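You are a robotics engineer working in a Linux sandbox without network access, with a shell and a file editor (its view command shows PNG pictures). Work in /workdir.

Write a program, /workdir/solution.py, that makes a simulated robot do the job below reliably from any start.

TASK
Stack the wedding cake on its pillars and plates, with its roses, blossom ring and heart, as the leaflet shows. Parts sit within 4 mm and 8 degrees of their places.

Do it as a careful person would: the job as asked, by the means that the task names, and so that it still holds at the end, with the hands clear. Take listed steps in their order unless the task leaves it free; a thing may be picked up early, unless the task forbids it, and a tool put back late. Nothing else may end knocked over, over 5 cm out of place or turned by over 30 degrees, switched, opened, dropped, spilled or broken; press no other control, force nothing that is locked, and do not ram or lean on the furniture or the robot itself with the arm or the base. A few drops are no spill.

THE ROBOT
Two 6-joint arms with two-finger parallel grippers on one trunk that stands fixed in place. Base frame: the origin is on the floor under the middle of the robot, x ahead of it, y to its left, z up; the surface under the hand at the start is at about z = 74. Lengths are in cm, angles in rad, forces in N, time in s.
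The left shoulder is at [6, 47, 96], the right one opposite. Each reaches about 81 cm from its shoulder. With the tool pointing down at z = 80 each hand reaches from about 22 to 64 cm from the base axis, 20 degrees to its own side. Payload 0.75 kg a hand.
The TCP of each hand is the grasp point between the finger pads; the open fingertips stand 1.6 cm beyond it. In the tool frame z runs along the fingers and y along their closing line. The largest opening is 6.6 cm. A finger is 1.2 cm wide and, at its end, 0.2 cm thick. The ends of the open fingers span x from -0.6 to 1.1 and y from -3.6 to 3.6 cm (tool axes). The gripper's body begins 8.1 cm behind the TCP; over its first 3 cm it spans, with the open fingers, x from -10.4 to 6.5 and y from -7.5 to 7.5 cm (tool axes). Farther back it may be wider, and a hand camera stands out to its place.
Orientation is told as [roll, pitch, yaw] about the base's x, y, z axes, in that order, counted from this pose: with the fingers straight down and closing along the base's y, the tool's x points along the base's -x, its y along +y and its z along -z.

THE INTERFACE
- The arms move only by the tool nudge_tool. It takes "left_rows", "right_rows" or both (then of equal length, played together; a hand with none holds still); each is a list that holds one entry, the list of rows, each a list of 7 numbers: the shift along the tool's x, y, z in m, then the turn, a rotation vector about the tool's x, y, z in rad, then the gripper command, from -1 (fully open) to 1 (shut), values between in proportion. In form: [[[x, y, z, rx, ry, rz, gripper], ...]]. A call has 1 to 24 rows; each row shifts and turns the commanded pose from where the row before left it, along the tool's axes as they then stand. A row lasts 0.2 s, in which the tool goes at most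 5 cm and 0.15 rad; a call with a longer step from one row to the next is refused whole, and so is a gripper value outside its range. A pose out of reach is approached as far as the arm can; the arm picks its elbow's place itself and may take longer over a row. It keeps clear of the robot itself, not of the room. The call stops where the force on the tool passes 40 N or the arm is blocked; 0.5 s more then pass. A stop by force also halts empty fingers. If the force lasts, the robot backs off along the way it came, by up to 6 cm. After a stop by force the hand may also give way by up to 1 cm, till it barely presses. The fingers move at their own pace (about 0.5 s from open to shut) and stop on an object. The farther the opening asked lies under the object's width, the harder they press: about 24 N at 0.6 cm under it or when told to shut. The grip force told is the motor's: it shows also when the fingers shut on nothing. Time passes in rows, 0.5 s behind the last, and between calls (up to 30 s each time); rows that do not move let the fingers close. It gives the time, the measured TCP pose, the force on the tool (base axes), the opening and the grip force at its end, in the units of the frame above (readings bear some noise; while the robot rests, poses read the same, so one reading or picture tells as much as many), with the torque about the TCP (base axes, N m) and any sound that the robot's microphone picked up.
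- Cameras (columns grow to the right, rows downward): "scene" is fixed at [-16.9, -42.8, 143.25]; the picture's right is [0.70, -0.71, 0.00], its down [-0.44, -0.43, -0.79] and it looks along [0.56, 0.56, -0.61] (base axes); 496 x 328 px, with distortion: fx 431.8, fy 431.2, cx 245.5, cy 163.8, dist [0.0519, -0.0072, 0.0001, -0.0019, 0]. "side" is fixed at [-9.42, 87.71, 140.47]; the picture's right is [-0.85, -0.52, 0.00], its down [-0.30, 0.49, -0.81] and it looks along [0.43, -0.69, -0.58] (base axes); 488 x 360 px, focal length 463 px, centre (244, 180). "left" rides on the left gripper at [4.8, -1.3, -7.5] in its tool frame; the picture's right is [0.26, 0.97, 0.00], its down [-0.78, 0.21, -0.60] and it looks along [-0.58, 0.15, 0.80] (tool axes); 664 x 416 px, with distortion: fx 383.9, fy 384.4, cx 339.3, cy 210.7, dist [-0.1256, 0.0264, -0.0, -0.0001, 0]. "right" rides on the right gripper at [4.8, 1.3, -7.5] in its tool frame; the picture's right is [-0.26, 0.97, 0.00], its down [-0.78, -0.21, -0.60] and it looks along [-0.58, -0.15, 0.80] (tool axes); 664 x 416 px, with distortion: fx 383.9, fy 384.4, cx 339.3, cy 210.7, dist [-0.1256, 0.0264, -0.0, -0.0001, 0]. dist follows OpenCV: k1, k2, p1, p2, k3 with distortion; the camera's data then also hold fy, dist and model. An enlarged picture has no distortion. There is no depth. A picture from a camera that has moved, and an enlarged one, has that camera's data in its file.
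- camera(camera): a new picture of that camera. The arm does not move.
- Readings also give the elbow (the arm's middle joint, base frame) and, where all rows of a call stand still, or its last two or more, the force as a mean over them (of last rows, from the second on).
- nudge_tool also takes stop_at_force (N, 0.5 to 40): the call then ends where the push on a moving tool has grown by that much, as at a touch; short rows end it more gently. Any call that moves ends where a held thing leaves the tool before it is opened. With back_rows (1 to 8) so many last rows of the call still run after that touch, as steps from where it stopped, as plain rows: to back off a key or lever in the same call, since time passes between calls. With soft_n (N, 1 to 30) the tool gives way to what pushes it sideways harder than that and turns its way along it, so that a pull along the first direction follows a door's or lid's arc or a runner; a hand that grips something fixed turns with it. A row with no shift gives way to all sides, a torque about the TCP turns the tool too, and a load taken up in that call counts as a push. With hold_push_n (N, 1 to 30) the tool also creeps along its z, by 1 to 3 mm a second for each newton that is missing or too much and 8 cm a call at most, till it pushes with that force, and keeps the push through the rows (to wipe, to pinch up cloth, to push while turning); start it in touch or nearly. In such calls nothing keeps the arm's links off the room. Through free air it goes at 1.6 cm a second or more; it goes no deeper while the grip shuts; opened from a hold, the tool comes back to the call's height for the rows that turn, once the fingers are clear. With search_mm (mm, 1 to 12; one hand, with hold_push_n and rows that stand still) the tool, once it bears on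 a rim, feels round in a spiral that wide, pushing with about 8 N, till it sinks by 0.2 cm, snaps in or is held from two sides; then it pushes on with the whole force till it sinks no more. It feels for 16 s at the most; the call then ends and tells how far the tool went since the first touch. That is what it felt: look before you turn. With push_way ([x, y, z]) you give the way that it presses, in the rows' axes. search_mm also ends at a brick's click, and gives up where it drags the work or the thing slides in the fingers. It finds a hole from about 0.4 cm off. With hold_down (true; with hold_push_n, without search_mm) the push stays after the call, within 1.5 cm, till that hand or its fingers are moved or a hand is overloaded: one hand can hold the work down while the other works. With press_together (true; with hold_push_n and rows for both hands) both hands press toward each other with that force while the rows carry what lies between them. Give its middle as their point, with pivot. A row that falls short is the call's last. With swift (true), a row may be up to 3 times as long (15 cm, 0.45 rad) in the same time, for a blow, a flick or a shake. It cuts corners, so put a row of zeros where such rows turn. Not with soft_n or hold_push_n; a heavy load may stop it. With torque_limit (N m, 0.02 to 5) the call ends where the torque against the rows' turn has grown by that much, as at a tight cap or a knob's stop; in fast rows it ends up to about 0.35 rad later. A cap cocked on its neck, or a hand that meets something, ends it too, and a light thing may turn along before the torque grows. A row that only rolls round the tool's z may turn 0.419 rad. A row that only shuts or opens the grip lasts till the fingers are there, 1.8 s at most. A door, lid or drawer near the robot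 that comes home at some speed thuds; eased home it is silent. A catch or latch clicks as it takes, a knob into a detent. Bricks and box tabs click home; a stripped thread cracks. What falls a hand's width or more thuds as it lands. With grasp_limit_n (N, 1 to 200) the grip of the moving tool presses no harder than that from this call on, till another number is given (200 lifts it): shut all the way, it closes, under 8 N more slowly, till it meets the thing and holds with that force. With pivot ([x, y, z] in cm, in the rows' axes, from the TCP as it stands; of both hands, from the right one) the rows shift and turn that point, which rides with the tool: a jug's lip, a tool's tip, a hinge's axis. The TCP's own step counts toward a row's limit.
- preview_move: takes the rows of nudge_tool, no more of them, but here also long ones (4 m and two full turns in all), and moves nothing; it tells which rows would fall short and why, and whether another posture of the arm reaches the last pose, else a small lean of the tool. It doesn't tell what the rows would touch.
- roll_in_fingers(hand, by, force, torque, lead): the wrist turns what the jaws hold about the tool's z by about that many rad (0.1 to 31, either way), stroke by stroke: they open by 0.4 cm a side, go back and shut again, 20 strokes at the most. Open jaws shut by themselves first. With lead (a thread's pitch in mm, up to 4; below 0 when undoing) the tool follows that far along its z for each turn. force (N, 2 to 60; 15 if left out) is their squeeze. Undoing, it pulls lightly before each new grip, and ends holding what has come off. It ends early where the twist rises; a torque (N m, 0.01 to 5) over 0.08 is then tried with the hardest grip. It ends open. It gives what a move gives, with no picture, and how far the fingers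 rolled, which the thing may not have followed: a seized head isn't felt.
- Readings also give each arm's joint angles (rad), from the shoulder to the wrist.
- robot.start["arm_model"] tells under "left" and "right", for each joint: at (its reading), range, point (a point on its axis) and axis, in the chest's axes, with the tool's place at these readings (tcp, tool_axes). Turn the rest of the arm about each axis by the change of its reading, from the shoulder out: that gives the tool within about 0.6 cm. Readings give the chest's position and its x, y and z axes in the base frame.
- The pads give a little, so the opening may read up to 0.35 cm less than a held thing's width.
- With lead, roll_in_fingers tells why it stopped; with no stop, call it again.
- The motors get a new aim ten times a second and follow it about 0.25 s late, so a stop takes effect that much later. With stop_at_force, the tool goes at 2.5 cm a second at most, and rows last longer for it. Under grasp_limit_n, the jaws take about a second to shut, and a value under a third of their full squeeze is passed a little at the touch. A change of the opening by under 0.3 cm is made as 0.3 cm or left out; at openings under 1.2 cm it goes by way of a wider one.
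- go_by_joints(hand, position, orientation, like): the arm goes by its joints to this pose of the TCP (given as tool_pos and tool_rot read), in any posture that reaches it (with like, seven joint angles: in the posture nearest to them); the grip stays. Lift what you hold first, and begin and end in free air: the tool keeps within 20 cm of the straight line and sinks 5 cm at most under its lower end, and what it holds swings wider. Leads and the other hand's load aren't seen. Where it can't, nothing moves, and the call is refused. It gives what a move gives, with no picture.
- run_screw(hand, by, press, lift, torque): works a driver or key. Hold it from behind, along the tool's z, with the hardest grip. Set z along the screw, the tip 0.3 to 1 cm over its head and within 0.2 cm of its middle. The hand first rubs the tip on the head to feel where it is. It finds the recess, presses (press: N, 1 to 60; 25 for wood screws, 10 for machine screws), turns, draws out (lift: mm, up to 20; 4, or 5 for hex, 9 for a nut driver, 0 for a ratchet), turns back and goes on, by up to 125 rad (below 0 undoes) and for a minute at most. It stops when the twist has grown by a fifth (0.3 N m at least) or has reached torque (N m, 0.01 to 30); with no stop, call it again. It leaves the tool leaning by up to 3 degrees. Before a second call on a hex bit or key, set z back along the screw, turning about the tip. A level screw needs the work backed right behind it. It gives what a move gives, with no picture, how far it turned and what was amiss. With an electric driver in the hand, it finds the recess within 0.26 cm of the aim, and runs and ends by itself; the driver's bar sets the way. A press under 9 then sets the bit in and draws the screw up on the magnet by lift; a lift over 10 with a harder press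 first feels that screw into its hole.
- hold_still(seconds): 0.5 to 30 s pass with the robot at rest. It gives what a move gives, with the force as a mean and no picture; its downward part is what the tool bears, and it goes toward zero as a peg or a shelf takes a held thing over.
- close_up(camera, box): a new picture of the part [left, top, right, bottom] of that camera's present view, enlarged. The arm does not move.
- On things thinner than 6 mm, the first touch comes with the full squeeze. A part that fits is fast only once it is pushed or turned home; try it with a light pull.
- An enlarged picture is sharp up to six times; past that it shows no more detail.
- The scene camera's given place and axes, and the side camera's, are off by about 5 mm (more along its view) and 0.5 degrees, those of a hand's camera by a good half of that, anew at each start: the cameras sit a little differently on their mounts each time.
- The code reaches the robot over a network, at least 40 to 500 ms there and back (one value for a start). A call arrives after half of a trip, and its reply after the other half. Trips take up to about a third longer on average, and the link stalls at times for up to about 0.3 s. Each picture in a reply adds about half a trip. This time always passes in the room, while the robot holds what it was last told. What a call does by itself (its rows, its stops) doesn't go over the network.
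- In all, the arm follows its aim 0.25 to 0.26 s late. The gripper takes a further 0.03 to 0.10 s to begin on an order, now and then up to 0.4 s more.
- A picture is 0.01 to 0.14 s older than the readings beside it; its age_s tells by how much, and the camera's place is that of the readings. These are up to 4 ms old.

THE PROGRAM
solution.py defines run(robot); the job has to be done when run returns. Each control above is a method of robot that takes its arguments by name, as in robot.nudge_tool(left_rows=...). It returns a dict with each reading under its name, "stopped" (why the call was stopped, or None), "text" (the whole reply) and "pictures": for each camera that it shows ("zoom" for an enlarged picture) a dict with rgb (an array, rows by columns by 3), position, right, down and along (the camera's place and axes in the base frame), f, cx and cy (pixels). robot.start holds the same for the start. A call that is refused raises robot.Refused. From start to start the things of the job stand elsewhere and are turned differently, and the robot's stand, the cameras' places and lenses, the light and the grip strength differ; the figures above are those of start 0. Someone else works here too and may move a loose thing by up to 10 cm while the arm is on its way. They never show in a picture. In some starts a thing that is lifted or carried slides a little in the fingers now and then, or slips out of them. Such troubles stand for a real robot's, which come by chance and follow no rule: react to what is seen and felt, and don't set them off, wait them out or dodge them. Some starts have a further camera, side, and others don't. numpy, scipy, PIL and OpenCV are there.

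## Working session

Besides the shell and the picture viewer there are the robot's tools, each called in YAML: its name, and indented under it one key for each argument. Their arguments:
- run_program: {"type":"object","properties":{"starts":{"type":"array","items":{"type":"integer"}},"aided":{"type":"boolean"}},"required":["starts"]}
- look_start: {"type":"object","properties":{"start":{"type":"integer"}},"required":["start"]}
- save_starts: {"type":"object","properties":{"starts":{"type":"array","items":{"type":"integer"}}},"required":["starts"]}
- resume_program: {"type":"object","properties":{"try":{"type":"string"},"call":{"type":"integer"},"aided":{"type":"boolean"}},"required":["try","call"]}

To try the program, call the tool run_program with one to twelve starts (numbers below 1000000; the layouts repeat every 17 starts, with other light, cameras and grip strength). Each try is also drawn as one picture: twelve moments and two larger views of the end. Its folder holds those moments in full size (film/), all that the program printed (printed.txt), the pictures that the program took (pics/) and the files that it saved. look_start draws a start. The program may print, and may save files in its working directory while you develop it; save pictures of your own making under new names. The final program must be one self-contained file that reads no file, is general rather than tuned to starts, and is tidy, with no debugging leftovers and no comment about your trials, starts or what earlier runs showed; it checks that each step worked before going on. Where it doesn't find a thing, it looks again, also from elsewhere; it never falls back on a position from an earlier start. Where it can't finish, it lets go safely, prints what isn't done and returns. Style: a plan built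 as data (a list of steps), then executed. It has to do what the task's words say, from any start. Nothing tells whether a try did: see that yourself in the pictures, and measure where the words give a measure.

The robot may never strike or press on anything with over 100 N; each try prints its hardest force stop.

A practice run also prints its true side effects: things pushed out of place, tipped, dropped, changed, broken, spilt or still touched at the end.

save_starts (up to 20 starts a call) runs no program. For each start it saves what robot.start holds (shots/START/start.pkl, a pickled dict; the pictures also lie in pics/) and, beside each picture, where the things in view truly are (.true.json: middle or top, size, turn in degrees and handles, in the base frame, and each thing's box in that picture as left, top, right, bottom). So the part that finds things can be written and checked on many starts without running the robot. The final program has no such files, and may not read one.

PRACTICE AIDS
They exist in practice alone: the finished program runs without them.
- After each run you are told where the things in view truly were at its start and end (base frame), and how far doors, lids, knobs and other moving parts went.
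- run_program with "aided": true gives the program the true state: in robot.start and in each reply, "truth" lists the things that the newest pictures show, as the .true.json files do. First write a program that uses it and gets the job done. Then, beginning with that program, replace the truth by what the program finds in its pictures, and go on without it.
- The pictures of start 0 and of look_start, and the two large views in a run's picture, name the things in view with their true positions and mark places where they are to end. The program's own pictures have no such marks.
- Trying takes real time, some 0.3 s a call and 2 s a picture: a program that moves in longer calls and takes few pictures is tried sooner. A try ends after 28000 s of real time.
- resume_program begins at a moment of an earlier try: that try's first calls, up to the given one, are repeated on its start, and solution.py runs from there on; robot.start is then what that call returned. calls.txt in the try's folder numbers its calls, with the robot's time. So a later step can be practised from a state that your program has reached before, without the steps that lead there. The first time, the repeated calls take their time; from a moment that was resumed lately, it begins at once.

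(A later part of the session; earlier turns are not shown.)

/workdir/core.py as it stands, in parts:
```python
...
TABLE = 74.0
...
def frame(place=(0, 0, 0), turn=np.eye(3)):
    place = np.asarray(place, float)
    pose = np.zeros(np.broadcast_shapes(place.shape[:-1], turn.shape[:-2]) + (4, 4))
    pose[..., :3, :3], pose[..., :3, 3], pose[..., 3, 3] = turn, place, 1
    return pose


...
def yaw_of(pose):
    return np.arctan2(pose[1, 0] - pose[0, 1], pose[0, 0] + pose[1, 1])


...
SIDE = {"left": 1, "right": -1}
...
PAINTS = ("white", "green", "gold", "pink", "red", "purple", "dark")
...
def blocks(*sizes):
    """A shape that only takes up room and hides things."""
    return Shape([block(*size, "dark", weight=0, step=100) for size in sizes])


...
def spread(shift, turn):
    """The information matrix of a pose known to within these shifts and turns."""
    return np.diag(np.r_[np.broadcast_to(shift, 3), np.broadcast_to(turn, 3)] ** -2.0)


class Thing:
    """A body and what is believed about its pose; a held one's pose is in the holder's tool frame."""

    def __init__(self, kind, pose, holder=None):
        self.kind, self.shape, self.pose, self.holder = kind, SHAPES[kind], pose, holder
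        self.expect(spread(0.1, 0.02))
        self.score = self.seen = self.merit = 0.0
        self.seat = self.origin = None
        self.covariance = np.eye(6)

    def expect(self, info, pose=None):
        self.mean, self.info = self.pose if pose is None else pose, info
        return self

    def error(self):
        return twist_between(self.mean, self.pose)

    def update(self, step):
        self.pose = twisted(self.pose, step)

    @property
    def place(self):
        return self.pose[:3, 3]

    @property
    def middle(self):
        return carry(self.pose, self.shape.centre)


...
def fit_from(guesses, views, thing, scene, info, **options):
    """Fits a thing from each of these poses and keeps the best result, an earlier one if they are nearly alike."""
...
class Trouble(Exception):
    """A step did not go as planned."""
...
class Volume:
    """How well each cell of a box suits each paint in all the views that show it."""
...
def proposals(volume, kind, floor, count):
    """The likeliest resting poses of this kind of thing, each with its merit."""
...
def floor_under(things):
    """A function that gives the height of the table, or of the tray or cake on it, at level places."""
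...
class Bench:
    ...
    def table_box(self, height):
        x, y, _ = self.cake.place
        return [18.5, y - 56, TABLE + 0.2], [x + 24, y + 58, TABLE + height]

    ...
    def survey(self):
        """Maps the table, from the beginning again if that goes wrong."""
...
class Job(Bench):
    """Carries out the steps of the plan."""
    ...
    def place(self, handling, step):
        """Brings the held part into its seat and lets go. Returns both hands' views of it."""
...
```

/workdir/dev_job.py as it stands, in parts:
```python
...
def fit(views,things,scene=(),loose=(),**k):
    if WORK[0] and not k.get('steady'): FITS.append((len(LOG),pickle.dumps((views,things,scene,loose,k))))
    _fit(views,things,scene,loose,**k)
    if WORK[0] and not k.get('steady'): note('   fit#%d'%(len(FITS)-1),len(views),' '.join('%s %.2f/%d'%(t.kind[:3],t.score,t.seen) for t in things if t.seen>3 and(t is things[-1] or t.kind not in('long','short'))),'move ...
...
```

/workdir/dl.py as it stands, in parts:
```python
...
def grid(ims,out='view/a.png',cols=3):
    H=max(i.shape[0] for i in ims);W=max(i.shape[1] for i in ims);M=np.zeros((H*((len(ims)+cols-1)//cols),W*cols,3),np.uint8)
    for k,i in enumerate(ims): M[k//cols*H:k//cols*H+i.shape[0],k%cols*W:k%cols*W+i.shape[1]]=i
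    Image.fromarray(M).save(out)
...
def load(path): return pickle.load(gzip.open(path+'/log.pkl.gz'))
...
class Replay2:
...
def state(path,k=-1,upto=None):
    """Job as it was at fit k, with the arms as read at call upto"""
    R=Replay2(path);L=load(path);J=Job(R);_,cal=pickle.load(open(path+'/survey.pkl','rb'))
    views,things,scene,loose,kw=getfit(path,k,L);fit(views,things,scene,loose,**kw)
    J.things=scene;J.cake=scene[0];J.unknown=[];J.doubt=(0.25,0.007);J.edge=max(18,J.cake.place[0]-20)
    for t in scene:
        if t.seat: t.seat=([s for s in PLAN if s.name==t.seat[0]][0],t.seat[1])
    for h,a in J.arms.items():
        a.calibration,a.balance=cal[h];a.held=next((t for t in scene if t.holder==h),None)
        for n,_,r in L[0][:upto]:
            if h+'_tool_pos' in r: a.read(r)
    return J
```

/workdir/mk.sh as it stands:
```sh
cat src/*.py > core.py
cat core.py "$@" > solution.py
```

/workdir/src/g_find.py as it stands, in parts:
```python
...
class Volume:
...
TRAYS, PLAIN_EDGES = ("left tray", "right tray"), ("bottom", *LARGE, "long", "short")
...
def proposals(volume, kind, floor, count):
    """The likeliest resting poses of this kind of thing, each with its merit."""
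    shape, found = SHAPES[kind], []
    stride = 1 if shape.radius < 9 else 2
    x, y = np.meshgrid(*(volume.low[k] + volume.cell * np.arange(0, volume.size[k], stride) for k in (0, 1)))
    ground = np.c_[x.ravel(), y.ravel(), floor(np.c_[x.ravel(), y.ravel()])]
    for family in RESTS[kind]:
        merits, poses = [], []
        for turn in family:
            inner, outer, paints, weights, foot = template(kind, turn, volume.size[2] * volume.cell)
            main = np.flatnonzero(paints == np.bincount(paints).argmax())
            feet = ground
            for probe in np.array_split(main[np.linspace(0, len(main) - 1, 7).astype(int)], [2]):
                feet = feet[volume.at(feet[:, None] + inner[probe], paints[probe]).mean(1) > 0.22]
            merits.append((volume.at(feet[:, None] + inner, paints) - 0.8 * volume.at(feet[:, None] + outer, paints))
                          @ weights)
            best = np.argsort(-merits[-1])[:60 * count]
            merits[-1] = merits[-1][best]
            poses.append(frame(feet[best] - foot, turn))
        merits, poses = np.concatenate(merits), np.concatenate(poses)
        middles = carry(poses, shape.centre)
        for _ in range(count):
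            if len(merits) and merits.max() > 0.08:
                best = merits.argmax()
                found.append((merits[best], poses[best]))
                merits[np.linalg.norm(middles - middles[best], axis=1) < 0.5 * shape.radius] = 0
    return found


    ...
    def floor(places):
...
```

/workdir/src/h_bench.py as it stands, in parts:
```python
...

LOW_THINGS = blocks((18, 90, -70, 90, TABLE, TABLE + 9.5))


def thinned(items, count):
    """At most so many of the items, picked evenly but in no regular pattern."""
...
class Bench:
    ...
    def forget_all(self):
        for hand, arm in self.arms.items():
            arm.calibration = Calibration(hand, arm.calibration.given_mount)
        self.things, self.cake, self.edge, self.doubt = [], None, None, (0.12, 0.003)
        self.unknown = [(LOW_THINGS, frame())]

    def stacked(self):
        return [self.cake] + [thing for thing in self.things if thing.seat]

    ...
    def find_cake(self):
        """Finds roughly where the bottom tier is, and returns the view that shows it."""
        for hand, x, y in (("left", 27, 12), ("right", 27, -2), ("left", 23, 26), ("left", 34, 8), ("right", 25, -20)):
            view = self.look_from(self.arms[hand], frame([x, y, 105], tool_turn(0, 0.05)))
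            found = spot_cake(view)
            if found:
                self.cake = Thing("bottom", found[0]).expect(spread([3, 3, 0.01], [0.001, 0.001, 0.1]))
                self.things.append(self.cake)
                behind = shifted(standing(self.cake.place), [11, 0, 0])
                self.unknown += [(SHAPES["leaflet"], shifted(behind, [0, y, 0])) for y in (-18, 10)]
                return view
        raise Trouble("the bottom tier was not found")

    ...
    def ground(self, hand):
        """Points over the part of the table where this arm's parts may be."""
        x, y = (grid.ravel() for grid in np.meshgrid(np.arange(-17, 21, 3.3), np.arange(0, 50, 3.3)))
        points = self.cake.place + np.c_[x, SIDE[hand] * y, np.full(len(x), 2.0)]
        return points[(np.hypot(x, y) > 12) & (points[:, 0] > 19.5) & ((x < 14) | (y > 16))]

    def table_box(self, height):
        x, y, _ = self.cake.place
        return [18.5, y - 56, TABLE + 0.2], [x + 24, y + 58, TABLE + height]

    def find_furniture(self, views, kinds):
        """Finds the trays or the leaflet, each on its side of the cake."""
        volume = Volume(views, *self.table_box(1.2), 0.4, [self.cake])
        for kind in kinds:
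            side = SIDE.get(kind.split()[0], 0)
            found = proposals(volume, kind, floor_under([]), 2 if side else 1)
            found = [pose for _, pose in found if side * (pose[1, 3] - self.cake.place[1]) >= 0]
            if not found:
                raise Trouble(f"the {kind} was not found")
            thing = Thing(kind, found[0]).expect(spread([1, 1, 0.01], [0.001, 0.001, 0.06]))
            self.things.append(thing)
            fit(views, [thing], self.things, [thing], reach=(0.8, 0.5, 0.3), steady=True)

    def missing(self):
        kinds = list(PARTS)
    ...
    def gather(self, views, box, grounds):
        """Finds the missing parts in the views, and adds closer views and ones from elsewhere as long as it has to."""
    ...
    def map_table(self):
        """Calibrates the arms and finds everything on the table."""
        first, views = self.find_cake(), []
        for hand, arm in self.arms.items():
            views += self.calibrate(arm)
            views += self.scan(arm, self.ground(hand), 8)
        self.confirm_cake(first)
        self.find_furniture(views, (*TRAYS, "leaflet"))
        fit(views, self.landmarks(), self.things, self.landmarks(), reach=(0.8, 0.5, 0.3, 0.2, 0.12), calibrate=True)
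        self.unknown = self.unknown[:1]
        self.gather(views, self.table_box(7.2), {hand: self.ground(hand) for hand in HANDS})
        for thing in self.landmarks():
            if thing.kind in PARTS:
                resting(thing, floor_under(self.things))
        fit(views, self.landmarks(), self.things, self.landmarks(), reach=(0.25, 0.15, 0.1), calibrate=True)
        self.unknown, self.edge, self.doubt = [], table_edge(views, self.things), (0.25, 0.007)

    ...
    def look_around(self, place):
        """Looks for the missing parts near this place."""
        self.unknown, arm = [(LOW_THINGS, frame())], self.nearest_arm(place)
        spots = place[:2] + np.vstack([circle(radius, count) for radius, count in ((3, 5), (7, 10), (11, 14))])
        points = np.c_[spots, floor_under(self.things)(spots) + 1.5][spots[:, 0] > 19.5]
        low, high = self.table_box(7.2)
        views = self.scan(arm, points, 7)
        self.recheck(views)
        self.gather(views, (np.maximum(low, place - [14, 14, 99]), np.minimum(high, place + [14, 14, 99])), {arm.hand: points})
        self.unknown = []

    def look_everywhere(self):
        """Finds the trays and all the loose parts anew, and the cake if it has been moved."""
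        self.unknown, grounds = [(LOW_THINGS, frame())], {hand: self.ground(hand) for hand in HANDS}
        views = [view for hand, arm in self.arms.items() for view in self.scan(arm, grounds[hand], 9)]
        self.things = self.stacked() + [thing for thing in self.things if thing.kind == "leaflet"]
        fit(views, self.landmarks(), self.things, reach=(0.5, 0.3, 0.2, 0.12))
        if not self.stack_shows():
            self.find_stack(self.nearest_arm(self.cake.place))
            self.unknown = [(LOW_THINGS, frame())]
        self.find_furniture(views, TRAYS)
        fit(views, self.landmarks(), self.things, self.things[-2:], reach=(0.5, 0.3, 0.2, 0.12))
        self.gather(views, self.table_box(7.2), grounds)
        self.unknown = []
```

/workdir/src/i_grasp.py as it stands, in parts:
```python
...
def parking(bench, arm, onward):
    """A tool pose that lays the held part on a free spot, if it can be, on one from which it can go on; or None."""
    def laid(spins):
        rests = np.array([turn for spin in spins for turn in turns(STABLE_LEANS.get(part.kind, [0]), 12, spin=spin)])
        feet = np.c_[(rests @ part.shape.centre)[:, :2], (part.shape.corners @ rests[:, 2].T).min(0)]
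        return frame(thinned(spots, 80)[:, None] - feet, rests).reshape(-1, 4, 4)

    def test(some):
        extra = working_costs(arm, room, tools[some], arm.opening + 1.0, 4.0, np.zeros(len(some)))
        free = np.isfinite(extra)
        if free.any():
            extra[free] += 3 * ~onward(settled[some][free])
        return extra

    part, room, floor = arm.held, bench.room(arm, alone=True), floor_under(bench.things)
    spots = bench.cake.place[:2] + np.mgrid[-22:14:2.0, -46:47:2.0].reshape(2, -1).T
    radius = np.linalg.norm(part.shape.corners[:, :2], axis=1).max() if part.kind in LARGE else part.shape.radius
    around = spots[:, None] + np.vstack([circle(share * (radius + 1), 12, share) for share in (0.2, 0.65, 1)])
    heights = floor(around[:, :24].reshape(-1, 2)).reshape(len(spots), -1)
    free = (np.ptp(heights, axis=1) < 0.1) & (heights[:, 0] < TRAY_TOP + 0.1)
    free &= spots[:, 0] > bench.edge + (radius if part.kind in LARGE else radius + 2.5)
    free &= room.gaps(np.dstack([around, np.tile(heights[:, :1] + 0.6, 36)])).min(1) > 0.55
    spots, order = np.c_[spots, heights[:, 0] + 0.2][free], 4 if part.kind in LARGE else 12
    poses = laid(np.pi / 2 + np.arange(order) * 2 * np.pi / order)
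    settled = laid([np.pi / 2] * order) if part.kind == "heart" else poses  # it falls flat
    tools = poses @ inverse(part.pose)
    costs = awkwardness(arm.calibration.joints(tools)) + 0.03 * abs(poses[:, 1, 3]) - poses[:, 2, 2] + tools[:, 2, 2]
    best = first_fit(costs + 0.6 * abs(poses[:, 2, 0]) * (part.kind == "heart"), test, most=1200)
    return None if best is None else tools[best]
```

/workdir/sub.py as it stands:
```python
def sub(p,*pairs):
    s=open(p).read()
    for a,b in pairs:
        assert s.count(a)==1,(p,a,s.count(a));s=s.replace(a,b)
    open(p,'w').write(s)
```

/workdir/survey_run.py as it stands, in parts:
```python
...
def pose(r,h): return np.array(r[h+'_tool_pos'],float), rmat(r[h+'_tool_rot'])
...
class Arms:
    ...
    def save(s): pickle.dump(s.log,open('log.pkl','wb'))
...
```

```bash
cd /workdir; cat src/f_arm.py; ls runs/022_start46; head -30 runs/022_start46/notes.txt; cat runs/022_start46/printed.txt
```

```text
# ---------------------------------------------------------------- an arm

class Trouble(Exception):
    """A step did not go as planned."""


class Lost(Trouble):
    """A part is not where it was believed to be; it was last known at this place."""

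    def __init__(self, part, place):
        super().__init__(f"a part ({part.kind}) is not where it should be")
        self.part, self.place = part, place


def white_balance(rgb):
    colours = cv2.blur(rgb, (5, 5)).reshape(-1, 3).astype(float)
    colours = colours[colours.max(1) < 245]
    white = colours[colours.min(1) >= np.percentile(colours.min(1), 92)].mean(0)
    return white.mean() / white


class Arm:
    """Moves an arm by its joint readings, making up for the play that friction leaves in the joints."""

    def __init__(self, robot, hand):
        self.robot, self.hand = robot, hand
        self.lens = robot.start["pictures"][hand]
        self.calibration = Calibration(hand, inverse(read_pose(robot.start, hand)) @ camera_pose(self.lens))
        self.other = self.balance = None
        self.grip, self.held, self.shunned = -1.0, None, []
        self.read(robot.start)
        self.command, self.bias, self.slack = self.q, np.zeros(6), Slack()

    def read(self, reply):
        self.q = joints_for(self.hand, read_pose(reply, self.hand))
        self.opening = reply[self.hand + "_gripper_width"]

    def tool(self):
        return self.posture().tool()

    def joints(self, tool):
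        """The joint readings for a tool pose near the present one."""
        return self.calibration.joints(twisted(tool, -self.slack.twist))

    def posture(self):
        return Posture(self.calibration, self.q, self.opening, self.slack)

    def field_of_view(self):
        """Which directions the camera sees past the fingers, on a grid of slopes from -1 to 1."""
        u, v = np.meshgrid(*[np.linspace(-1, 1, 41)] * 2)
        mount = self.calibration.mount()
        points = carry(mount, 20 * np.c_[u.ravel(), v.ravel(), np.ones(u.size)])
        free = (abs(u) < 0.88) & (abs(v) < 0.55)
        for finger in fingers_of(self.hand, self.opening):
            back = inverse(finger.pose)
            free &= ~finger.shape.hides(carry(back, mount[:3, 3]), carry(back, points), 0.3).reshape(u.shape)
        return free

    def play(self, q):
        """How far each joint's command leads it while it turns backward, and while it turns forward."""
        load = abs(self.calibration.loads(q).sum(1))
        return np.radians([[-0.1, -0.15 - 0.16 * load[1], -0.25, 0, -0.15, 0], [0.1, 0.55, 0.3, 0, 0.1, 0]])

    def rows_between(self, one, two):
        move = inverse(one) @ two
        turn = Rotation.from_matrix(move[:3, :3]).as_rotvec()
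        count = int(max(np.linalg.norm(move[:3, 3]) / 4.8, np.linalg.norm(turn) / 0.145)) + 1
        return [[*(Rotation.from_rotvec(-turn * k / count).apply(move[:3, 3]) / count / 100), *(turn / count), self.grip]
                for k in range(count)]

    def send(self, rows, **options):
        rows = np.array(rows, float).tolist()
        for start in range(0, len(rows), 24):
            reply = self.robot.nudge_tool(**{self.hand + "_rows": [rows[start:start + 24]]}, **options)
            self.read(reply)
            self.other.read(reply)
            short = next((text for name, text in reply.items() if "out of reach" in name), None)
            if reply["stopped"]:
                self.command = self.q
                self.read(self.robot.hold_still(seconds=1.0))
            elif short:
                self.command = self.q + self.bias
            if self.held and self.opening < 0.25:
                self.command = self.q if start + 24 < len(rows) else self.command
                part, self.held = self.held, None
                raise Lost(part, carry(self.tool(), PAD))
            if reply["stopped"] or short:
                raise Trouble(f"the {self.hand} arm did not get there ({reply['stopped'] or short})")

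    def follow(self, path, learn=0.0):
        """Passes through these joint readings, a row each, and learns this share of what it misses at the end."""
        if not np.isfinite(path).all():
            raise Trouble(f"the {self.hand} arm does not reach")
        rows, previous, pose = [], self.q, chain(self.hand, self.command)[0]
        lag = self.command - self.bias - self.q
        for q in path:
            lag = lag + 0.85 * (abs(q - previous) > 0.0006) * (np.where(q < previous, *self.play(q)) - lag)
            previous, before, pose = q, pose, chain(self.hand, q + lag + self.bias)[0]
            rows += self.rows_between(before, pose)
        self.command = previous + lag + self.bias
        self.send(rows + [[0] * 6 + [self.grip]] * 2)
        self.bias = (self.bias + learn * (previous - self.q).clip(-0.02, 0.02)).clip(-0.05, 0.05)

    def loosen(self, distance):
        """Allows for the calibration's error changing over a short move."""
        self.slack = Slack(0.05 + 0.02 * distance, 0.002 + 0.0005 * distance, self.slack.twist)

    def glide(self, tool, step=0.7, learn=0.0):
        """Goes a short way along a line."""
        start, twist = self.tool(), twist_between(self.tool(), tool)
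        distance = np.linalg.norm(twist[:3]) + 5 * np.linalg.norm(twist[3:])
        self.loosen(distance)
        shares = np.linspace(0, 1, int(distance / step) + 2)[1:]
        self.follow([self.joints(twisted(start, share * twist)) for share in shares], learn)

    def settle(self, tool, point, way, tolerance=0.06):
        """Comes to a pose along the way, and again till friction leaves this point of the tool near enough."""
        if apart(self.tool(), tool) > 1.3:
            self.glide(shifted(tool, -0.8 * way), step=0.5)
        self.loosen(0.5)
        for attempt in range(6):
            path = [self.joints(shifted(tool, -back * way)) for back in (0.6, 0.85, 0.6, 0.35, 0.15, 0)]
            self.follow(path, learn=1.5 / (2 + attempt))
            miss = carry(self.tool(), point) - carry(tool, point)
            if np.linalg.norm(miss - 0.7 * (miss @ way) * way) < tolerance + 0.015 * attempt:
                break

    def set_opening(self, opening, force=200):
        self.grip = float(np.clip(1 - 2 * opening / WIDE_OPEN, -1, 1))
        self.send([[0] * 6 + [self.grip]] * 2, grasp_limit_n=force)

    def frame_around(self, centre, radius):
        """The box of the camera's picture that holds this ball."""
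        height, width = self.lens["rgb"].shape[:2]
        local = carry(inverse(self.tool() @ self.calibration.mount()), centre)
        flat = local[:2] / max(local[2], 1.0)
        bend = 1 + self.lens["dist"][0] * (flat @ flat) + self.lens["dist"][1] * (flat @ flat) ** 2
        share = np.clip(2 * radius * self.lens["f"] / max(local[2], 1.0) / height, 0.2, 1)
        half = share * np.array([width, height]) / 2
        middle = np.clip(flat * bend * self.lens["f"] + [self.lens["cx"], self.lens["cy"]], half, [width, height] - half)
        return np.round(np.r_[middle - half, middle + half]).astype(int).tolist()
calls.txt
film
film.png
log.pkl.gz
notes.txt
pics
printed.txt
solution.py
survey.pkl
80 RESURVEY the right tray was not found
154 RESURVEY the right tray was not found
229 SURVEY missing [] [32.91 19.84 74.02] 0.14829506130738293 edge 18.215142205296406
229 PICK pink left [30.48  3.75 74.86] lean 0 tilt 30  spot 0 gap 1.6
232    fit#0 1 pin 0.26/3 moved [ 1.88 -3.5  -0.    0.01  0.01  0.  ] slack [-0.11  0.2   0.    0.    0.    0.  ]
233      glide [ 0.81 -2.12  0.89 -0.13  0.08 -0.32]
234      settle 2 [-0.34  1.04  0.02]
235      glide [-0.17 -0.42  0.63 -0.1   0.27 -0.05]
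236   shut 2.61
237      glide [-0.72  1.36  0.62  0.56  0.1   0.29]
245    fit#1 3 bot 0.67/79 pin 0.68/21 moved [-0.33 -0.03 -0.9   1.18  0.36  0.47] slack [-1.2   0.2  -0.46  0.02 -0.17 -0.09]
245    fit#2 3 bot 0.67/79 pin 0.68/21 moved [ 0.01 -0.01 -0.05  0.55  0.03  0.97] slack [-1.19  0.23 -0.48  0.02 -0.16 -0.09]
245   regain 0.68 slid [-0.42  0.24 -0.87] [2.39 0.29 2.36]
248      settle 3 [-0.36 -0.56  0.05]
250    fit#3 3 bot 0.69/78 pin 0.68/23 moved [-0.02 -0.07  0.22  0.5  -0.01  0.81] slack [-1.4   0.35 -0.58 -0.01 -0.21 -0.02]
250    observe 0.68 [-0.41 -0.42 16.67 -0.27  0.02 -0.  ]
251      glide [-0.47  0.19 -0.16 -0.22  0.1  -0.31]
253    fit#4 2 bot 0.62/47 pin 0.50/5 moved [ 0.49  0.18  0.95  0.27  0.18 -0.09] slack [-1.3   0.34 -0.27 -0.06 -0.31 -0.03]
253    fit#5 2 bot 0.62/47 pin 0.51/5 moved [ 0.57  0.22  0.92  0.24  0.43 -0.13] slack [-1.26  0.34 -0.27 -0.05 -0.32 -0.02]
253    fit#6 2 bot 0.62/47 pin 0.51/5 moved [ 0.03 -0.    0.03  0.06  0.15  0.05] slack [-1.24  0.26 -0.22 -0.06 -0.31 -0.02]
253   regain 0.51 slid [0.42 0.34 1.07] [ 0.34  0.51 -0.05]
253    observe 0.50 [ 0.25 -0.4  -0.03 -0.43 -0.22 -0.  ]
255      glide [-0.01 -1.9   3.12 -0.41 -0.14 -0.13]
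257    fit#7 2 bot 0.62/53 pin 0.43/6 moved [ 0.42 -0.28 -0.2   0.58  0.18 -0.11] slack [-1.48 -0.56  0.56 -0.08 -0.5  -0.03]
257   CHECK True 0.42 [ 0.46 -0.38 -0.21  0.82  0.37 -0.  ]
257 PICK pink left [30.53 -1.49 74.89] lean 1 tilt 30  spot 1 gap 1.6
259    fit#8 1 pin 0.17/4 moved [ 2.23 -2.    0.01 -0.01  0.02  0.07] slack [-0.13  0.12 -0.07  0.    0.    0.  ]
260      glide [ 1.7  -2.07  2.28 -0.35  0.21 -0.13]
262      settle 3 [-0.12 -0.05 -0.01]
263      glide [ 0.43 -0.77  1.23 -0.19 -0.01 -0.02]
RESURVEY the right tray was not found
RESURVEY the right tray was not found
TROUBLE 724 the left arm did not get there (row 2 (row 2: the arm would 
stacked 20 1275 s cpu 118 MB 340 pics 315
```

```bash
cd /workdir; cat > t54.py <<'E'
from dl import *
path=sys.argv[1];R=Replay2(path)
class Ref(Exception): pass
J=Job(R)
og=Job.find_furniture
def ff(s,views,kinds):
    print('cake',s.cake.place,len(views),R.k)
    volume=Volume(views,*s.table_box(1.2),0.4,[s.cake])
    for kind in kinds: print(kind,[(round(float(m),2),p[:3,3],round(yaw_of(p)*57)) for m,p in proposals(volume,kind,floor_under([]),4)])
    c=volume.cells[1];Image.fromarray(np.hstack([c[::-1,::-1,PAINTS.index(p)] for p in('purple','white')])).resize((c.shape[1]*6,c.shape[0]*3)).save('view/b%d.png'%R.k)
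    grid([cv2.resize(v.image,None,fx=0.35,fy=0.35) for v in views],'view/a%d.png'%R.k,6)
    return og(s,views,kinds)
Job.find_furniture=ff
try: J.survey()
except Exception as e: print(repr(e))
print([(t.kind,t.place,round(t.score,2)) for t in J.things[:4]])
E
time python t54.py runs/022_start46; ls view/a[0-9]* view/b[0-9]*
```

```text
cake [32.41 19.13 74.  ] 26 77
left tray [(0.32, array([30.5 , 46.33, 74.  ]), 3), (0.24, array([20.1 , 46.33, 74.  ]), 0), (0.2, array([40.9 , 46.33, 74.  ]), 0), (0.19, array([31.3 , -8.07, 74.  ]), -3)]
right tray [(0.32, array([30.5 , 46.33, 74.  ]), 3), (0.24, array([20.1 , 46.33, 74.  ]), 0), (0.2, array([40.9 , 46.33, 74.  ]), 0), (0.19, array([31.3 , -8.07, 74.  ]), -3)]
leaflet [(0.57, array([53.55, 16.75, 73.9 ]), -6), (0.43, array([55.15, 31.95, 73.9 ]), -6), (0.2, array([50.35,  1.56, 73.9 ]), -11), (0.18, array([42.35, 55.93, 73.9 ]), 3)]
cake [32.4  19.14 74.  ] 26 151
left tray [(0.32, array([30.5 , 46.34, 74.  ]), 3), (0.25, array([20.1 , 46.34, 74.  ]), 0), (0.19, array([41.7 , 46.34, 74.  ]), 0), (0.18, array([32.1 , -8.86, 74.  ]), 0)]
right tray [(0.32, array([30.5 , 46.34, 74.  ]), 3), (0.25, array([20.1 , 46.34, 74.  ]), 0), (0.19, array([41.7 , 46.34, 74.  ]), 0), (0.18, array([32.1 , -8.86, 74.  ]), 0)]
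leaflet [(0.56, array([53.55, 16.75, 73.9 ]), -6), (0.44, array([55.15, 31.95, 73.9 ]), -6), (0.21, array([50.35,  1.57, 73.9 ]), -11), (0.17, array([42.35, 55.13, 73.9 ]), 3)]
cake [32.34 19.2  74.  ] 26 228
left tray [(0.31, array([30.5, 46.4, 74. ]), 0), (0.26, array([32.1, -8. , 74. ]), 0), (0.23, array([19.3, 45.6, 74. ]), 0), (0.19, array([40.9, 46.4, 74. ]), 0)]
right tray [(0.31, array([30.5, 46.4, 74. ]), 0), (0.26, array([32.1, -8. , 74. ]), 0), (0.23, array([19.3, 45.6, 74. ]), 0), (0.19, array([40.9, 46.4, 74. ]), 0)]
leaflet [(0.53, array([53.55, 16.82, 73.9 ]), -6), (0.41, array([55.15, 32.02, 73.9 ]), -6), (0.2, array([55.15, 45.6 , 73.9 ]), 0), (0.2, array([49.55, -5.57, 73.9 ]), -11)]
[('bottom', array([32.91, 19.84, 74.02]), np.float64(0.63)), ('left tray', array([30.72, 46.65, 73.98]), np.float64(0.6)), ('right tray', array([32.96, -7.06, 73.98]), np.float64(0.63)), ('leaflet', array([53.66, 17.54, 73.97]), np.float64(0.5))]
view/a151.png
view/a228.png
view/a77.png
view/b151.png
view/b228.png
view/b77.png
real	0m30.793s
user	0m31.147s
sys	0m0.403s
```

View /workdir/view/b77.png

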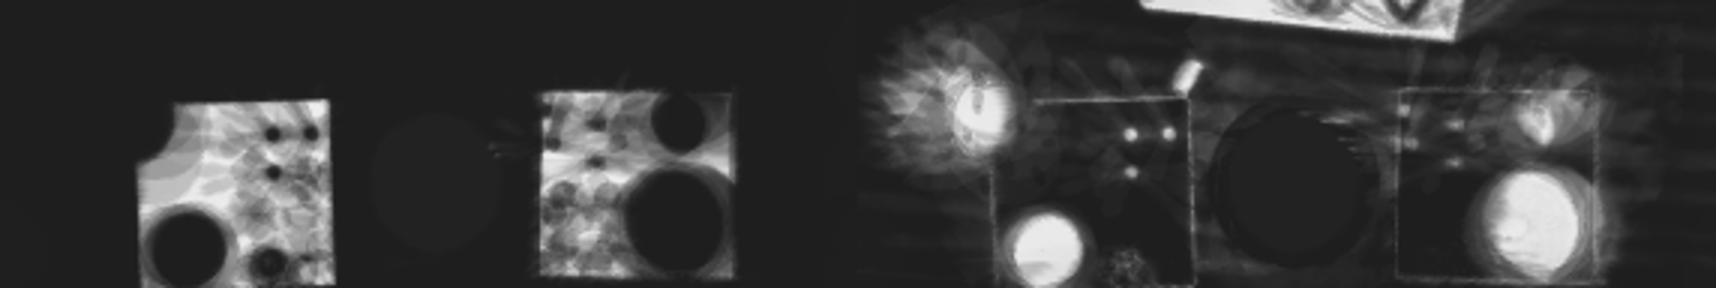

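View /workdir/view/a77.png

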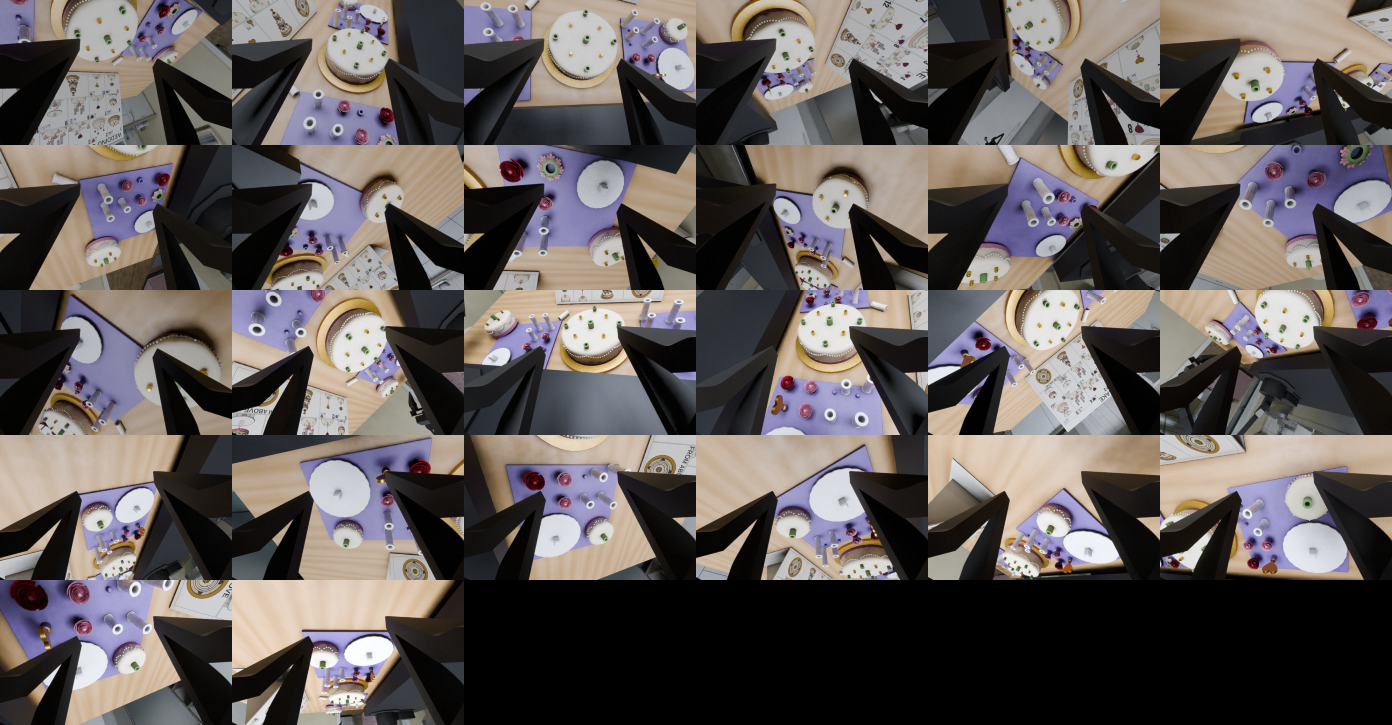

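```bash
cd /workdir; cat > /tmp/e.py <<'E'
from sub import sub
sub('src/g_find.py',
('''    ground = np.c_[x.ravel(), y.ravel(), floor(np.c_[x.ravel(), y.ravel()])]
''','''    ground = np.c_[x.ravel(), y.ravel(), floor(np.c_[x.ravel(), y.ravel()])]
'''),
('''            for probe in np.array_split(main[np.linspace(0, len(main) - 1, 7).astype(int)], [2]):
''','''            for probe in np.array_split(main[np.linspace(0, len(main) - 1, 7).astype(int)], [2]) if stride == 1 else ():
'''))
sub('src/h_bench.py',
('''        self.things, self.cake, self.edge, self.doubt = [], None, None, (0.12, 0.003)
''','''        self.things, self.doubt = [], (0.12, 0.003)
        self.cake = self.centre = self.edge = None
'''),
('''                self.things.append(self.cake)
                behind''','''                self.things, self.centre = [self.cake], self.cake.place
                behind'''),
('''        points = self.cake.place + np.c_[x, SIDE[hand] * y, np.full(len(x), 2.0)]
        return points[(np.hypot(x, y) > 12) & (points[:, 0] > 19.5) & ((x < 14) | (y > 16))]
''','''        points = self.centre + np.c_[x, SIDE[hand] * y, np.full(len(x), 2.0)]
        return points[(np.linalg.norm(points - self.cake.place, axis=1) > 12) & (points[:, 0] > 19.5) & ((x < 14) | (y > 16))]
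'''),
('''    def table_box(self, height):
        x, y, _ = self.cake.place
        return [18.5, y - 56, TABLE + 0.2], [x + 24, y + 58, TABLE + height]
''','''    def table_box(self):
        x, y, _ = self.centre
        return np.array([18.5, y - 56, TABLE + 0.2]), np.array([x + 24, y + 58, TABLE + 7.2])
'''),
('''        """Finds the trays or the leaflet, each on its side of the cake."""
        volume = Volume(views, *self.table_box(1.2), 0.4, [self.cake])
        for kind in kinds:
            side = SIDE.get(kind.split()[0], 0)
            found = proposals(volume, kind, floor_under([]), 2 if side else 1)
            found = [pose for _, pose in found if side * (pose[1, 3] - self.cake.place[1]) >= 0]
            if not found:
                raise Trouble(f"the {kind} was not found")
            thing = Thing(kind, found[0]).expect(spread([1, 1, 0.01], [0.001, 0.001, 0.06]))
            self.things.append(thing)
            fit(views, [thing], self.things, [thing], reach=(0.8, 0.5, 0.3), steady=True)
''','''        """Finds the trays or the leaflet, each on its side of the cake."""
        for kind in kinds:
            low, high = self.cake.place + np.c_[QUARTERS[kind], [0.2, 1.2]]
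            found = proposals(Volume(views, low, high, 0.4, [self.cake]), kind, floor_under([]), 3)
            thing = Thing(kind, frame())
            if found:
                fit_from([pose for _, pose in found], views, thing, self.things, spread([1, 1, 0.01], [0.001, 0.001, 0.06]),
                         reach=(0.8, 0.5, 0.3))
            if thing.score < 0.15:
                raise Trouble(f"the {kind} was not found")
            self.things.append(thing.expect(thing.info))
        self.centre = np.mean([thing.place for thing in self.things if thing.kind in TRAYS], 0)
'''),
('''self.gather(views, self.table_box(7.2), {hand''','''self.gather(views, self.table_box(), {hand'''),
('''        low, high = self.table_box(7.2)
''','''        low, high = self.table_box()
'''),
('''        self.gather(views, self.table_box(7.2), grounds)''','''        self.gather(views, self.table_box(), grounds)'''),
('''LOW_THINGS = blocks((18, 90, -70, 90, TABLE, TABLE + 9.5))
''','''LOW_THINGS = blocks((18, 90, -70, 90, TABLE, TABLE + 9.5))
QUARTERS = {  # where each is sought, from the bottom tier
    "left tray": [(-26, 2), (26, 56)], "right tray": [(-26, -56), (26, -2)], "leaflet": [(7, -46), (40, 46)]}
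'''))
sub('src/i_grasp.py',('spots = bench.cake.place[:2] + np.mgrid','spots = bench.centre[:2] + np.mgrid'))
sub('dl.py',("J.edge=max(18,J.cake.place[0]-20)","J.edge=max(18,J.cake.place[0]-20);J.centre=J.cake.place"))
E
PYTHONPATH=. python /tmp/e.py; sh mk.sh dev_job.py
cat > t54.py <<'E'
from dl import *
class Done(Exception): pass
og=Job.find_furniture
def ff(s,views,kinds):
    t=time.time()
    try: og(s,views,kinds)
    except Trouble as e: print(e)
    print('  ',R.k,[(t.kind[:5],t.place[:2],round(yaw_of(t.pose)*57),round(float(t.score),2)) for t in s.things],round(time.time()-t,1))
    if last<=R.k+6: raise Done
    raise Trouble('x')
Job.find_furniture=ff
import re
for path in sys.argv[1:]:
    R=Replay2(path);J=Job(R);S=pickle.load(open(path+'/survey.pkl','rb'))[0];last=0
    print(path,[(t.place[:2]) for t in S[:4]])
    try: J.survey()
    except Done: pass
    except Exception as e: print(repr(e))
E
time python t54.py runs/022_start*
```

```text
runs/022_start34 [array([37.  , 14.85]), array([37.38, 42.74]), array([ 38.19, -11.55]), array([53.44,  8.39])]
AssertionError((27, 'nudge_tool', 'close_up'))
runs/022_start35 [array([37.83, 15.04]), array([36.37, 43.43]), array([ 37.91, -11.84]), array([57.33,  5.75])]
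AssertionError((23, 'nudge_tool', 'close_up'))
runs/022_start36 [array([36.61,  5.15]), array([38.12, 32.17]), array([ 37.9 , -21.87]), array([57.48,  2.47])]
AssertionError((27, 'nudge_tool', 'close_up'))
runs/022_start37 [array([34.75, 10.55]), array([33.18, 36.79]), array([ 32.9 , -16.97]), array([52.79, 19.51])]
AssertionError((17, 'close_up', 'nudge_tool'))
runs/022_start38 [array([33.  ,  9.86]), array([32.41, 36.9 ]), array([ 31.  , -17.43]), array([49.24, -1.68])]
AssertionError((22, 'nudge_tool', 'close_up'))
runs/022_start42 [array([34.97,  0.45]), array([41.26, 28.73]), array([ 43.21, -26.87]), array([ 19.88, -54.74])]
AssertionError((36, 'close_up', 'nudge_tool'))
runs/022_start46 [array([32.91, 19.84]), array([30.72, 46.65]), array([32.96, -7.06]), array([53.66, 17.54])]
AssertionError((18, 'close_up', 'nudge_tool'))
runs/022_start48 [array([38.98, 11.87]), array([42.69, 37.19]), array([ 43.1 , -17.28]), array([ 19.53, -43.75])]
AssertionError((21, 'close_up', 'nudge_tool'))
real	0m10.730s
user	0m10.782s
sys	0m0.252s
```

```bash
cd /workdir; grep -n -B12 -A6 "no clear way" runs/022_start34/notes.txt runs/022_start48/notes.txt | cut -c1-220; grep -B25 -A8 "TROUBLE" runs/022_start37/notes.txt | cut -c1-200
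```

```text
runs/022_start34/notes.txt-44-130   regain 0.53 slid [1.02 0.27 1.  ] [ 0.66 -0.53 -0.11]
runs/022_start34/notes.txt-45-130    observe 0.47 [-0.34 -0.97  0.59 -1.81 -1.18  0.  ]
runs/022_start34/notes.txt-46-132      glide [-2.07 -0.09  1.73 -0.27 -0.09 -0.3 ]
runs/022_start34/notes.txt-47-134    fit#16 2 bot 0.52/34 pin 0.45/6 moved [ 0.14  0.47 -0.76  0.14  1.61  0.08] slack [-1.23 -0.4   0.53  0.55  0.3  -0.35]
runs/022_start34/notes.txt-48-134   CHECK True 0.47 [-0.24  0.06 -0.14 -0.01  0.13  0.  ]
runs/022_start34/notes.txt-49-135 PICK pink right [35.74 -6.19 74.81] lean 0 tilt 30  spot 3 gap 1.6
runs/022_start34/notes.txt-50-138    fit#17 1 pin 0.23/3 moved [-0.54  1.8   0.03  0.   -0.    0.04] slack [ 0.03 -0.1  -0.16 -0.   -0.   -0.  ]
runs/022_start34/notes.txt-51-139      glide [ 0.49  0.45 -1.86 -0.09  0.07  0.07]
runs/022_start34/notes.txt-52-141      settle 3 [0.07 0.35 1.12]
runs/022_start34/notes.txt-53-142      glide [ 0.23 -0.1  -0.17  0.05 -0.11  0.23]
runs/022_start34/notes.txt-54-143   shut 2.56
runs/022_start34/notes.txt-55-144      glide [-0.32  0.16  2.21  0.13 -0.09  0.35]
runs/022_start34/notes.txt:56:146 TROUBLE the left arm has no clear way ['execute', 'advance', 'place', 'bring', 'travel']
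runs/022_start34/notes.txt-57-146 SET DOWN
runs/022_start34/notes.txt-58-149      glide [-0.5   1.44  0.39  0.44  0.25 -0.11]
runs/022_start34/notes.txt-59-150      settle 2 [ 0.4  -0.17  1.8 ]
runs/022_start34/notes.txt-60-151      glide [-0.4  -0.1   1.33  0.17  0.34  0.21]
runs/022_start34/notes.txt-61-153      glide [-1.33 -0.57  1.66 -0.04  0.1  -0.28]
runs/022_start34/notes.txt-62-153 TROUBLE a part (pink) is not where it should be [24.44  5.94 74.13]  ['execute', 'recover', 'set_down']
--
runs/022_start48/notes.txt-3-169 TROUBLE not all parts were found []
runs/022_start48/notes.txt-4-171 EVERYWHERE
runs/022_start48/notes.txt-5-215    fit#0 18 bot 0.61/535 moved [ 15.35 -11.12   0.31  -0.02   0.09  -0.03] slack [ 0.16  0.74  1.48  0.   -0.2  -0.05]
runs/022_start48/notes.txt-6-215    fit#1 18 bot 0.61/535 lef 0.53/240 rig 0.55/221 moved [-1.38 -3.68 -0.08  0.02  0.   -0.56] slack [ 1.02  0.18  1.71  0.01 -0.13  0.02]
runs/022_start48/notes.txt-7-240 FOUND [('short', array([ 45.3, -10.2,  74.9]), 1), ('short', array([54.15, 23.97, 74.91]), 1)] missing ['large']
runs/022_start48/notes.txt-8-240 PICK pink right [41.98 -5.48 74.85] lean 0 tilt 30  spot 2 gap 1.6
runs/022_start48/notes.txt-9-244    fit#2 1 pin 0.20/5 moved [ 0.95  0.62 -0.02 -0.06  0.01  0.07] slack [-0.05 -0.04  0.1   0.   -0.   -0.  ]
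runs/022_start48/notes.txt-10-245      glide [-0.2  -0.66 -2.45  0.01  0.07  0.04]
runs/022_start48/notes.txt-11-246      settle 2 [-0.07 -0.17  1.5 ]
runs/022_start48/notes.txt-12-247      glide [ 0.37 -0.17 -1.17  0.27  0.02 -0.07]
runs/022_start48/notes.txt-13-248   shut 2.61
runs/022_start48/notes.txt-14-249      glide [-1.95  0.01  1.86  0.42  0.3   0.2 ]
runs/022_start48/notes.txt:15:250 TROUBLE the left arm has no clear way ['execute', 'advance', 'place', 'bring', 'travel']
runs/022_start48/notes.txt-16-250 SET DOWN
runs/022_start48/notes.txt-17-252      glide [-0.45 -0.87 -1.49  0.07  0.43  0.34]
runs/022_start48/notes.txt-18-253      settle 2 [ 1.36 -0.02  0.97]
runs/022_start48/notes.txt-19-254      glide [-0.19  0.76 -0.66  0.37  0.03  0.08]
runs/022_start48/notes.txt-20-256      glide [ 0.77 -0.11  2.43  0.05 -0.44 -0.14]
runs/022_start48/notes.txt-21-256 TROUBLE a part (pink) is not where it should be [27.92  0.4  74.34]  ['execute', 'recover', 'set_down']
691   CHECK True 0.81 [ 0.1   0.56 -1.37  0.4   0.25 -0.23]
692 PICK top right [ 40.72 -21.01  74.71] lean 0 tilt 54  spot 0 gap 1.6
696    fit#125 1 top 0.70/13 moved [ 1.52 -2.86 -0.08 -0.31 -0.05 -0.03] slack [-0.09  0.16  0.48  0.03  0.    0.  ]
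697      glide [-1.9  -3.27 -1.11 -0.35  0.35 -0.03]
700      settle 4 [-0.34  0.44  0.8 ]
701      glide [0.15 0.5  0.65 0.32 0.08 0.02]
702   shut 1.54
703      glide [-0.87  0.    2.03 -0.14  0.06  0.35]
714    fit#126 3 sma 0.70/18 mid 0.54/4 top 0.73/38 moved [-0.51 -0.17  0.51 -1.21  0.29 -0.81] slack [-4.23 -3.3  -1.24  0.18 -0.12  0.05]
714    fit#127 3 sma 0.70/18 mid 0.54/4 top 0.73/38 moved [-0.02  0.06  0.02  0.01  0.03 -0.08] slack [-3.95 -3.28 -1.35  0.19 -0.04  0.01]
714   regain 0.73 slid [-0.68 -0.08  0.75] [-1.51  0.32 -1.07]
719      settle 5 [-0.41 -0.31 -0.75]
721    fit#128 3 sma 0.70/18 mid 0.60/5 top 0.72/39 moved [-0.05 -0.08  0.1  -0.05 -0.02 -0.03] slack [-3.93 -3.2  -1.4   0.2  -0.05  0.01]
721    observe 0.72 [-0.32 -0.49 28.06 -0.36  0.04  0.13]
722      glide [-0.09 -0.01 -1.45 -0.19  0.03  0.18]
724    fit#129 2 sma 0.65/6 mid 0.58/5 top 0.65/20 moved [-0.04 -0.11  0.04  0.05 -0.22  0.04] slack [-3.85 -4.08 -2.19  0.23 -0.08  0.01]
724    observe 0.65 [-0.09 -0.87 16.07  0.05 -0.13 -0.33]
725      glide [-0.31 -0.1  -2.07 -0.09  0.09 -0.02]
727    fit#130 2 sma 0.62/4 mid 0.58/5 top 0.66/20 moved [ 0.02  0.04 -0.02  0.01  0.16  0.06] slack [-4.09 -4.07 -2.26  0.31 -0.04  0.01]
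727    observe 0.66 [-0.66 -0.24  2.76  0.11 -0.06  0.13]
729      glide [ 0.49 -0.92 -2.04 -0.34  0.2   0.1 ]
731    fit#131 2 sma 0.65/4 mid 0.58/5 top 0.71/25 moved [ 0.15  0.48 -2.99  0.83 -0.43  0.31] slack [-4.18 -3.71 -1.11  0.36  0.04  0.02]
731   CHECK True 0.71 [-0.22 -0.14 -0.24  0.98 -0.66  0.41]
732 PICK ring left [24.13 32.33 74.82] lean 1 tilt 0  spot 0 gap 1.6
735    fit#132 1 rin 0.13/12 moved [-4.54  3.21 -0.02 -0.02 -0.01 -0.35] slack [ 0.26 -0.19  0.14 -0.   -0.    0.  ]
735 TROUBLE a part (ring) is not where it should be [24.13 32.33 74.82]  ['execute', 'advance', 'pick']
756    fit#133 7 bot 0.51/127 lef 0.83/132 rig 0.36/12 lar 0.62/6 mid 0.24/4 moved [-0.23  0.16 -0.06 -0.01 -0.02 -0.01] slack [-0.13 -0.13  0.28  0.   -0.04  0.03]
756 FOUND [('short', array([37.56,  7.89, 91.56]), 0), ('ring', array([29.78, 36.83, 74.83]), 1)] missing []
756 PICK ring left [29.78 36.83 74.83] lean 1 tilt 0  spot 0 gap 1.6
760    fit#134 1 rin 0.79/12 moved [ 0.41 -0.99 -0.02  0.09 -0.03 -0.14] slack [-0.02  0.06  0.09 -0.01  0.    0.  ]
761      glide [-1.28  0.12 -1.    0.07  0.1  -0.16]
762      settle 2 [ 0.44 -0.92  0.84]
763      glide [-0.97  1.1  -0.85  0.12 -0.06  0.14]
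764   shut 3.77
```

```bash
cd /workdir; cat > /tmp/e.py <<'E'
from sub import sub
sub('src/h_bench.py',
('''        self.things, self.doubt = [], (0.12, 0.003)
        self.cake = self.centre = self.edge = None
''','''        self.things, self.cake, self.edge, self.doubt = [], None, None, (0.12, 0.003)
'''),
('''                self.things, self.centre = [self.cake], self.cake.place
                behind''','''                self.things.append(self.cake)
                behind'''),
('''        return points[(np.linalg.norm(points - self.cake.place, axis=1) > 12) & (points[:, 0] > 19.5) & ((x < 14) | (y > 16))]
''','''        beside = np.linalg.norm((points - self.cake.place)[:, :2], axis=1) > 12
        return points[beside & (points[:, 0] > 19.5) & ((x < 14) | (y > 16))]
'''),
('''        self.centre = np.mean([thing.place for thing in self.things if thing.kind in TRAYS], 0)
''',''),
('''    def stacked(self):
''','''    @property
    def centre(self):
        """The middle between the trays, or the bottom tier's as long as they have not been found."""
        trays = [thing.place for thing in self.things if thing.kind in TRAYS]
        return np.mean(trays, 0) if len(trays) == 2 else self.cake.place

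    def stacked(self):
'''))
sub('dl.py',(";J.centre=J.cake.place",""))
E
PYTHONPATH=. python /tmp/e.py; sh mk.sh dev_job.py;  python t54.py runs/022_start*
```

```text
runs/022_start34 [array([37.  , 14.85]), array([37.38, 42.74]), array([ 38.19, -11.55]), array([53.44,  8.39])]
   72 [('botto', array([36.69, 14.47]), 3, 0.66), ('left ', array([37.37, 42.35]), 2, 0.35), ('right', array([ 37.9 , -11.93]), 0, 0.32), ('leafl', array([53.15,  8.24]), 1, 0.5)] 1.6
runs/022_start35 [array([37.83, 15.04]), array([36.37, 43.43]), array([ 37.91, -11.84]), array([57.33,  5.75])]
   69 [('botto', array([37.76, 15.  ]), 0, 0.65), ('left ', array([36.34, 43.43]), -1, 0.4), ('right', array([ 37.81, -11.85]), 0, 0.41), ('leafl', array([57.37,  7.52]), -1, 0.62)] 1.6
runs/022_start36 [array([36.61,  5.15]), array([38.12, 32.17]), array([ 37.9 , -21.87]), array([57.48,  2.47])]
   73 [('botto', array([36.77,  5.19]), -1, 0.67), ('left ', array([38.23, 32.16]), 0, 0.43), ('right', array([ 37.96, -21.95]), 0, 0.35), ('leafl', array([57.21,  0.54]), -1, 0.63)] 1.6
runs/022_start37 [array([34.75, 10.55]), array([33.18, 36.79]), array([ 32.9 , -16.97]), array([52.79, 19.51])]
   73 [('botto', array([35.16, 10.79]), 1, 0.6), ('left ', array([33.29, 37.03]), 0, 0.44), ('right', array([ 33.21, -16.79]), 0, 0.33), ('leafl', array([52.43, 17.5 ]), -7, 0.54)] 1.7
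runs/022_start38 [array([33.  ,  9.86]), array([32.41, 36.9 ]), array([ 31.  , -17.43]), array([49.24, -1.68])]
   79 [('botto', array([33.34, 10.12]), 0, 0.64), ('left ', array([32.51, 37.16]), 2, 0.35), ('right', array([ 31.3 , -17.18]), -7, 0.23), ('leafl', array([49.04,  1.57]), 3, 0.51)] 1.7
runs/022_start42 [array([34.97,  0.45]), array([41.26, 28.73]), array([ 43.21, -26.87]), array([ 19.88, -54.74])]
   172 [('botto', array([35.72,  0.82]), 0, 0.57), ('left ', array([41.58, 29.27]), 2, 0.33), ('right', array([ 43.83, -26.67]), 3, 0.22), ('leafl', array([64.22, -8.38]), 4, 0.54)] 1.9
runs/022_start46 [array([32.91, 19.84]), array([30.72, 46.65]), array([32.96, -7.06]), array([53.66, 17.54])]
   77 [('botto', array([32.41, 19.13]), -1, 0.64), ('left ', array([30.7 , 46.02]), 1, 0.36), ('right', array([32.01, -7.76]), -1, 0.29), ('leafl', array([53.64, 17.57]), -6, 0.55)] 1.8
runs/022_start48 [array([38.98, 11.87]), array([42.69, 37.19]), array([ 43.1 , -17.28]), array([ 19.53, -43.75])]
   143 [('botto', array([39.45, 12.47]), -1, 0.67), ('left ', array([42.81, 37.89]), -2, 0.29), ('right', array([ 43.79, -16.88]), 0, 0.28), ('leafl', array([ 67.32, -20.21]), 8, 0.46)] 1.8
```

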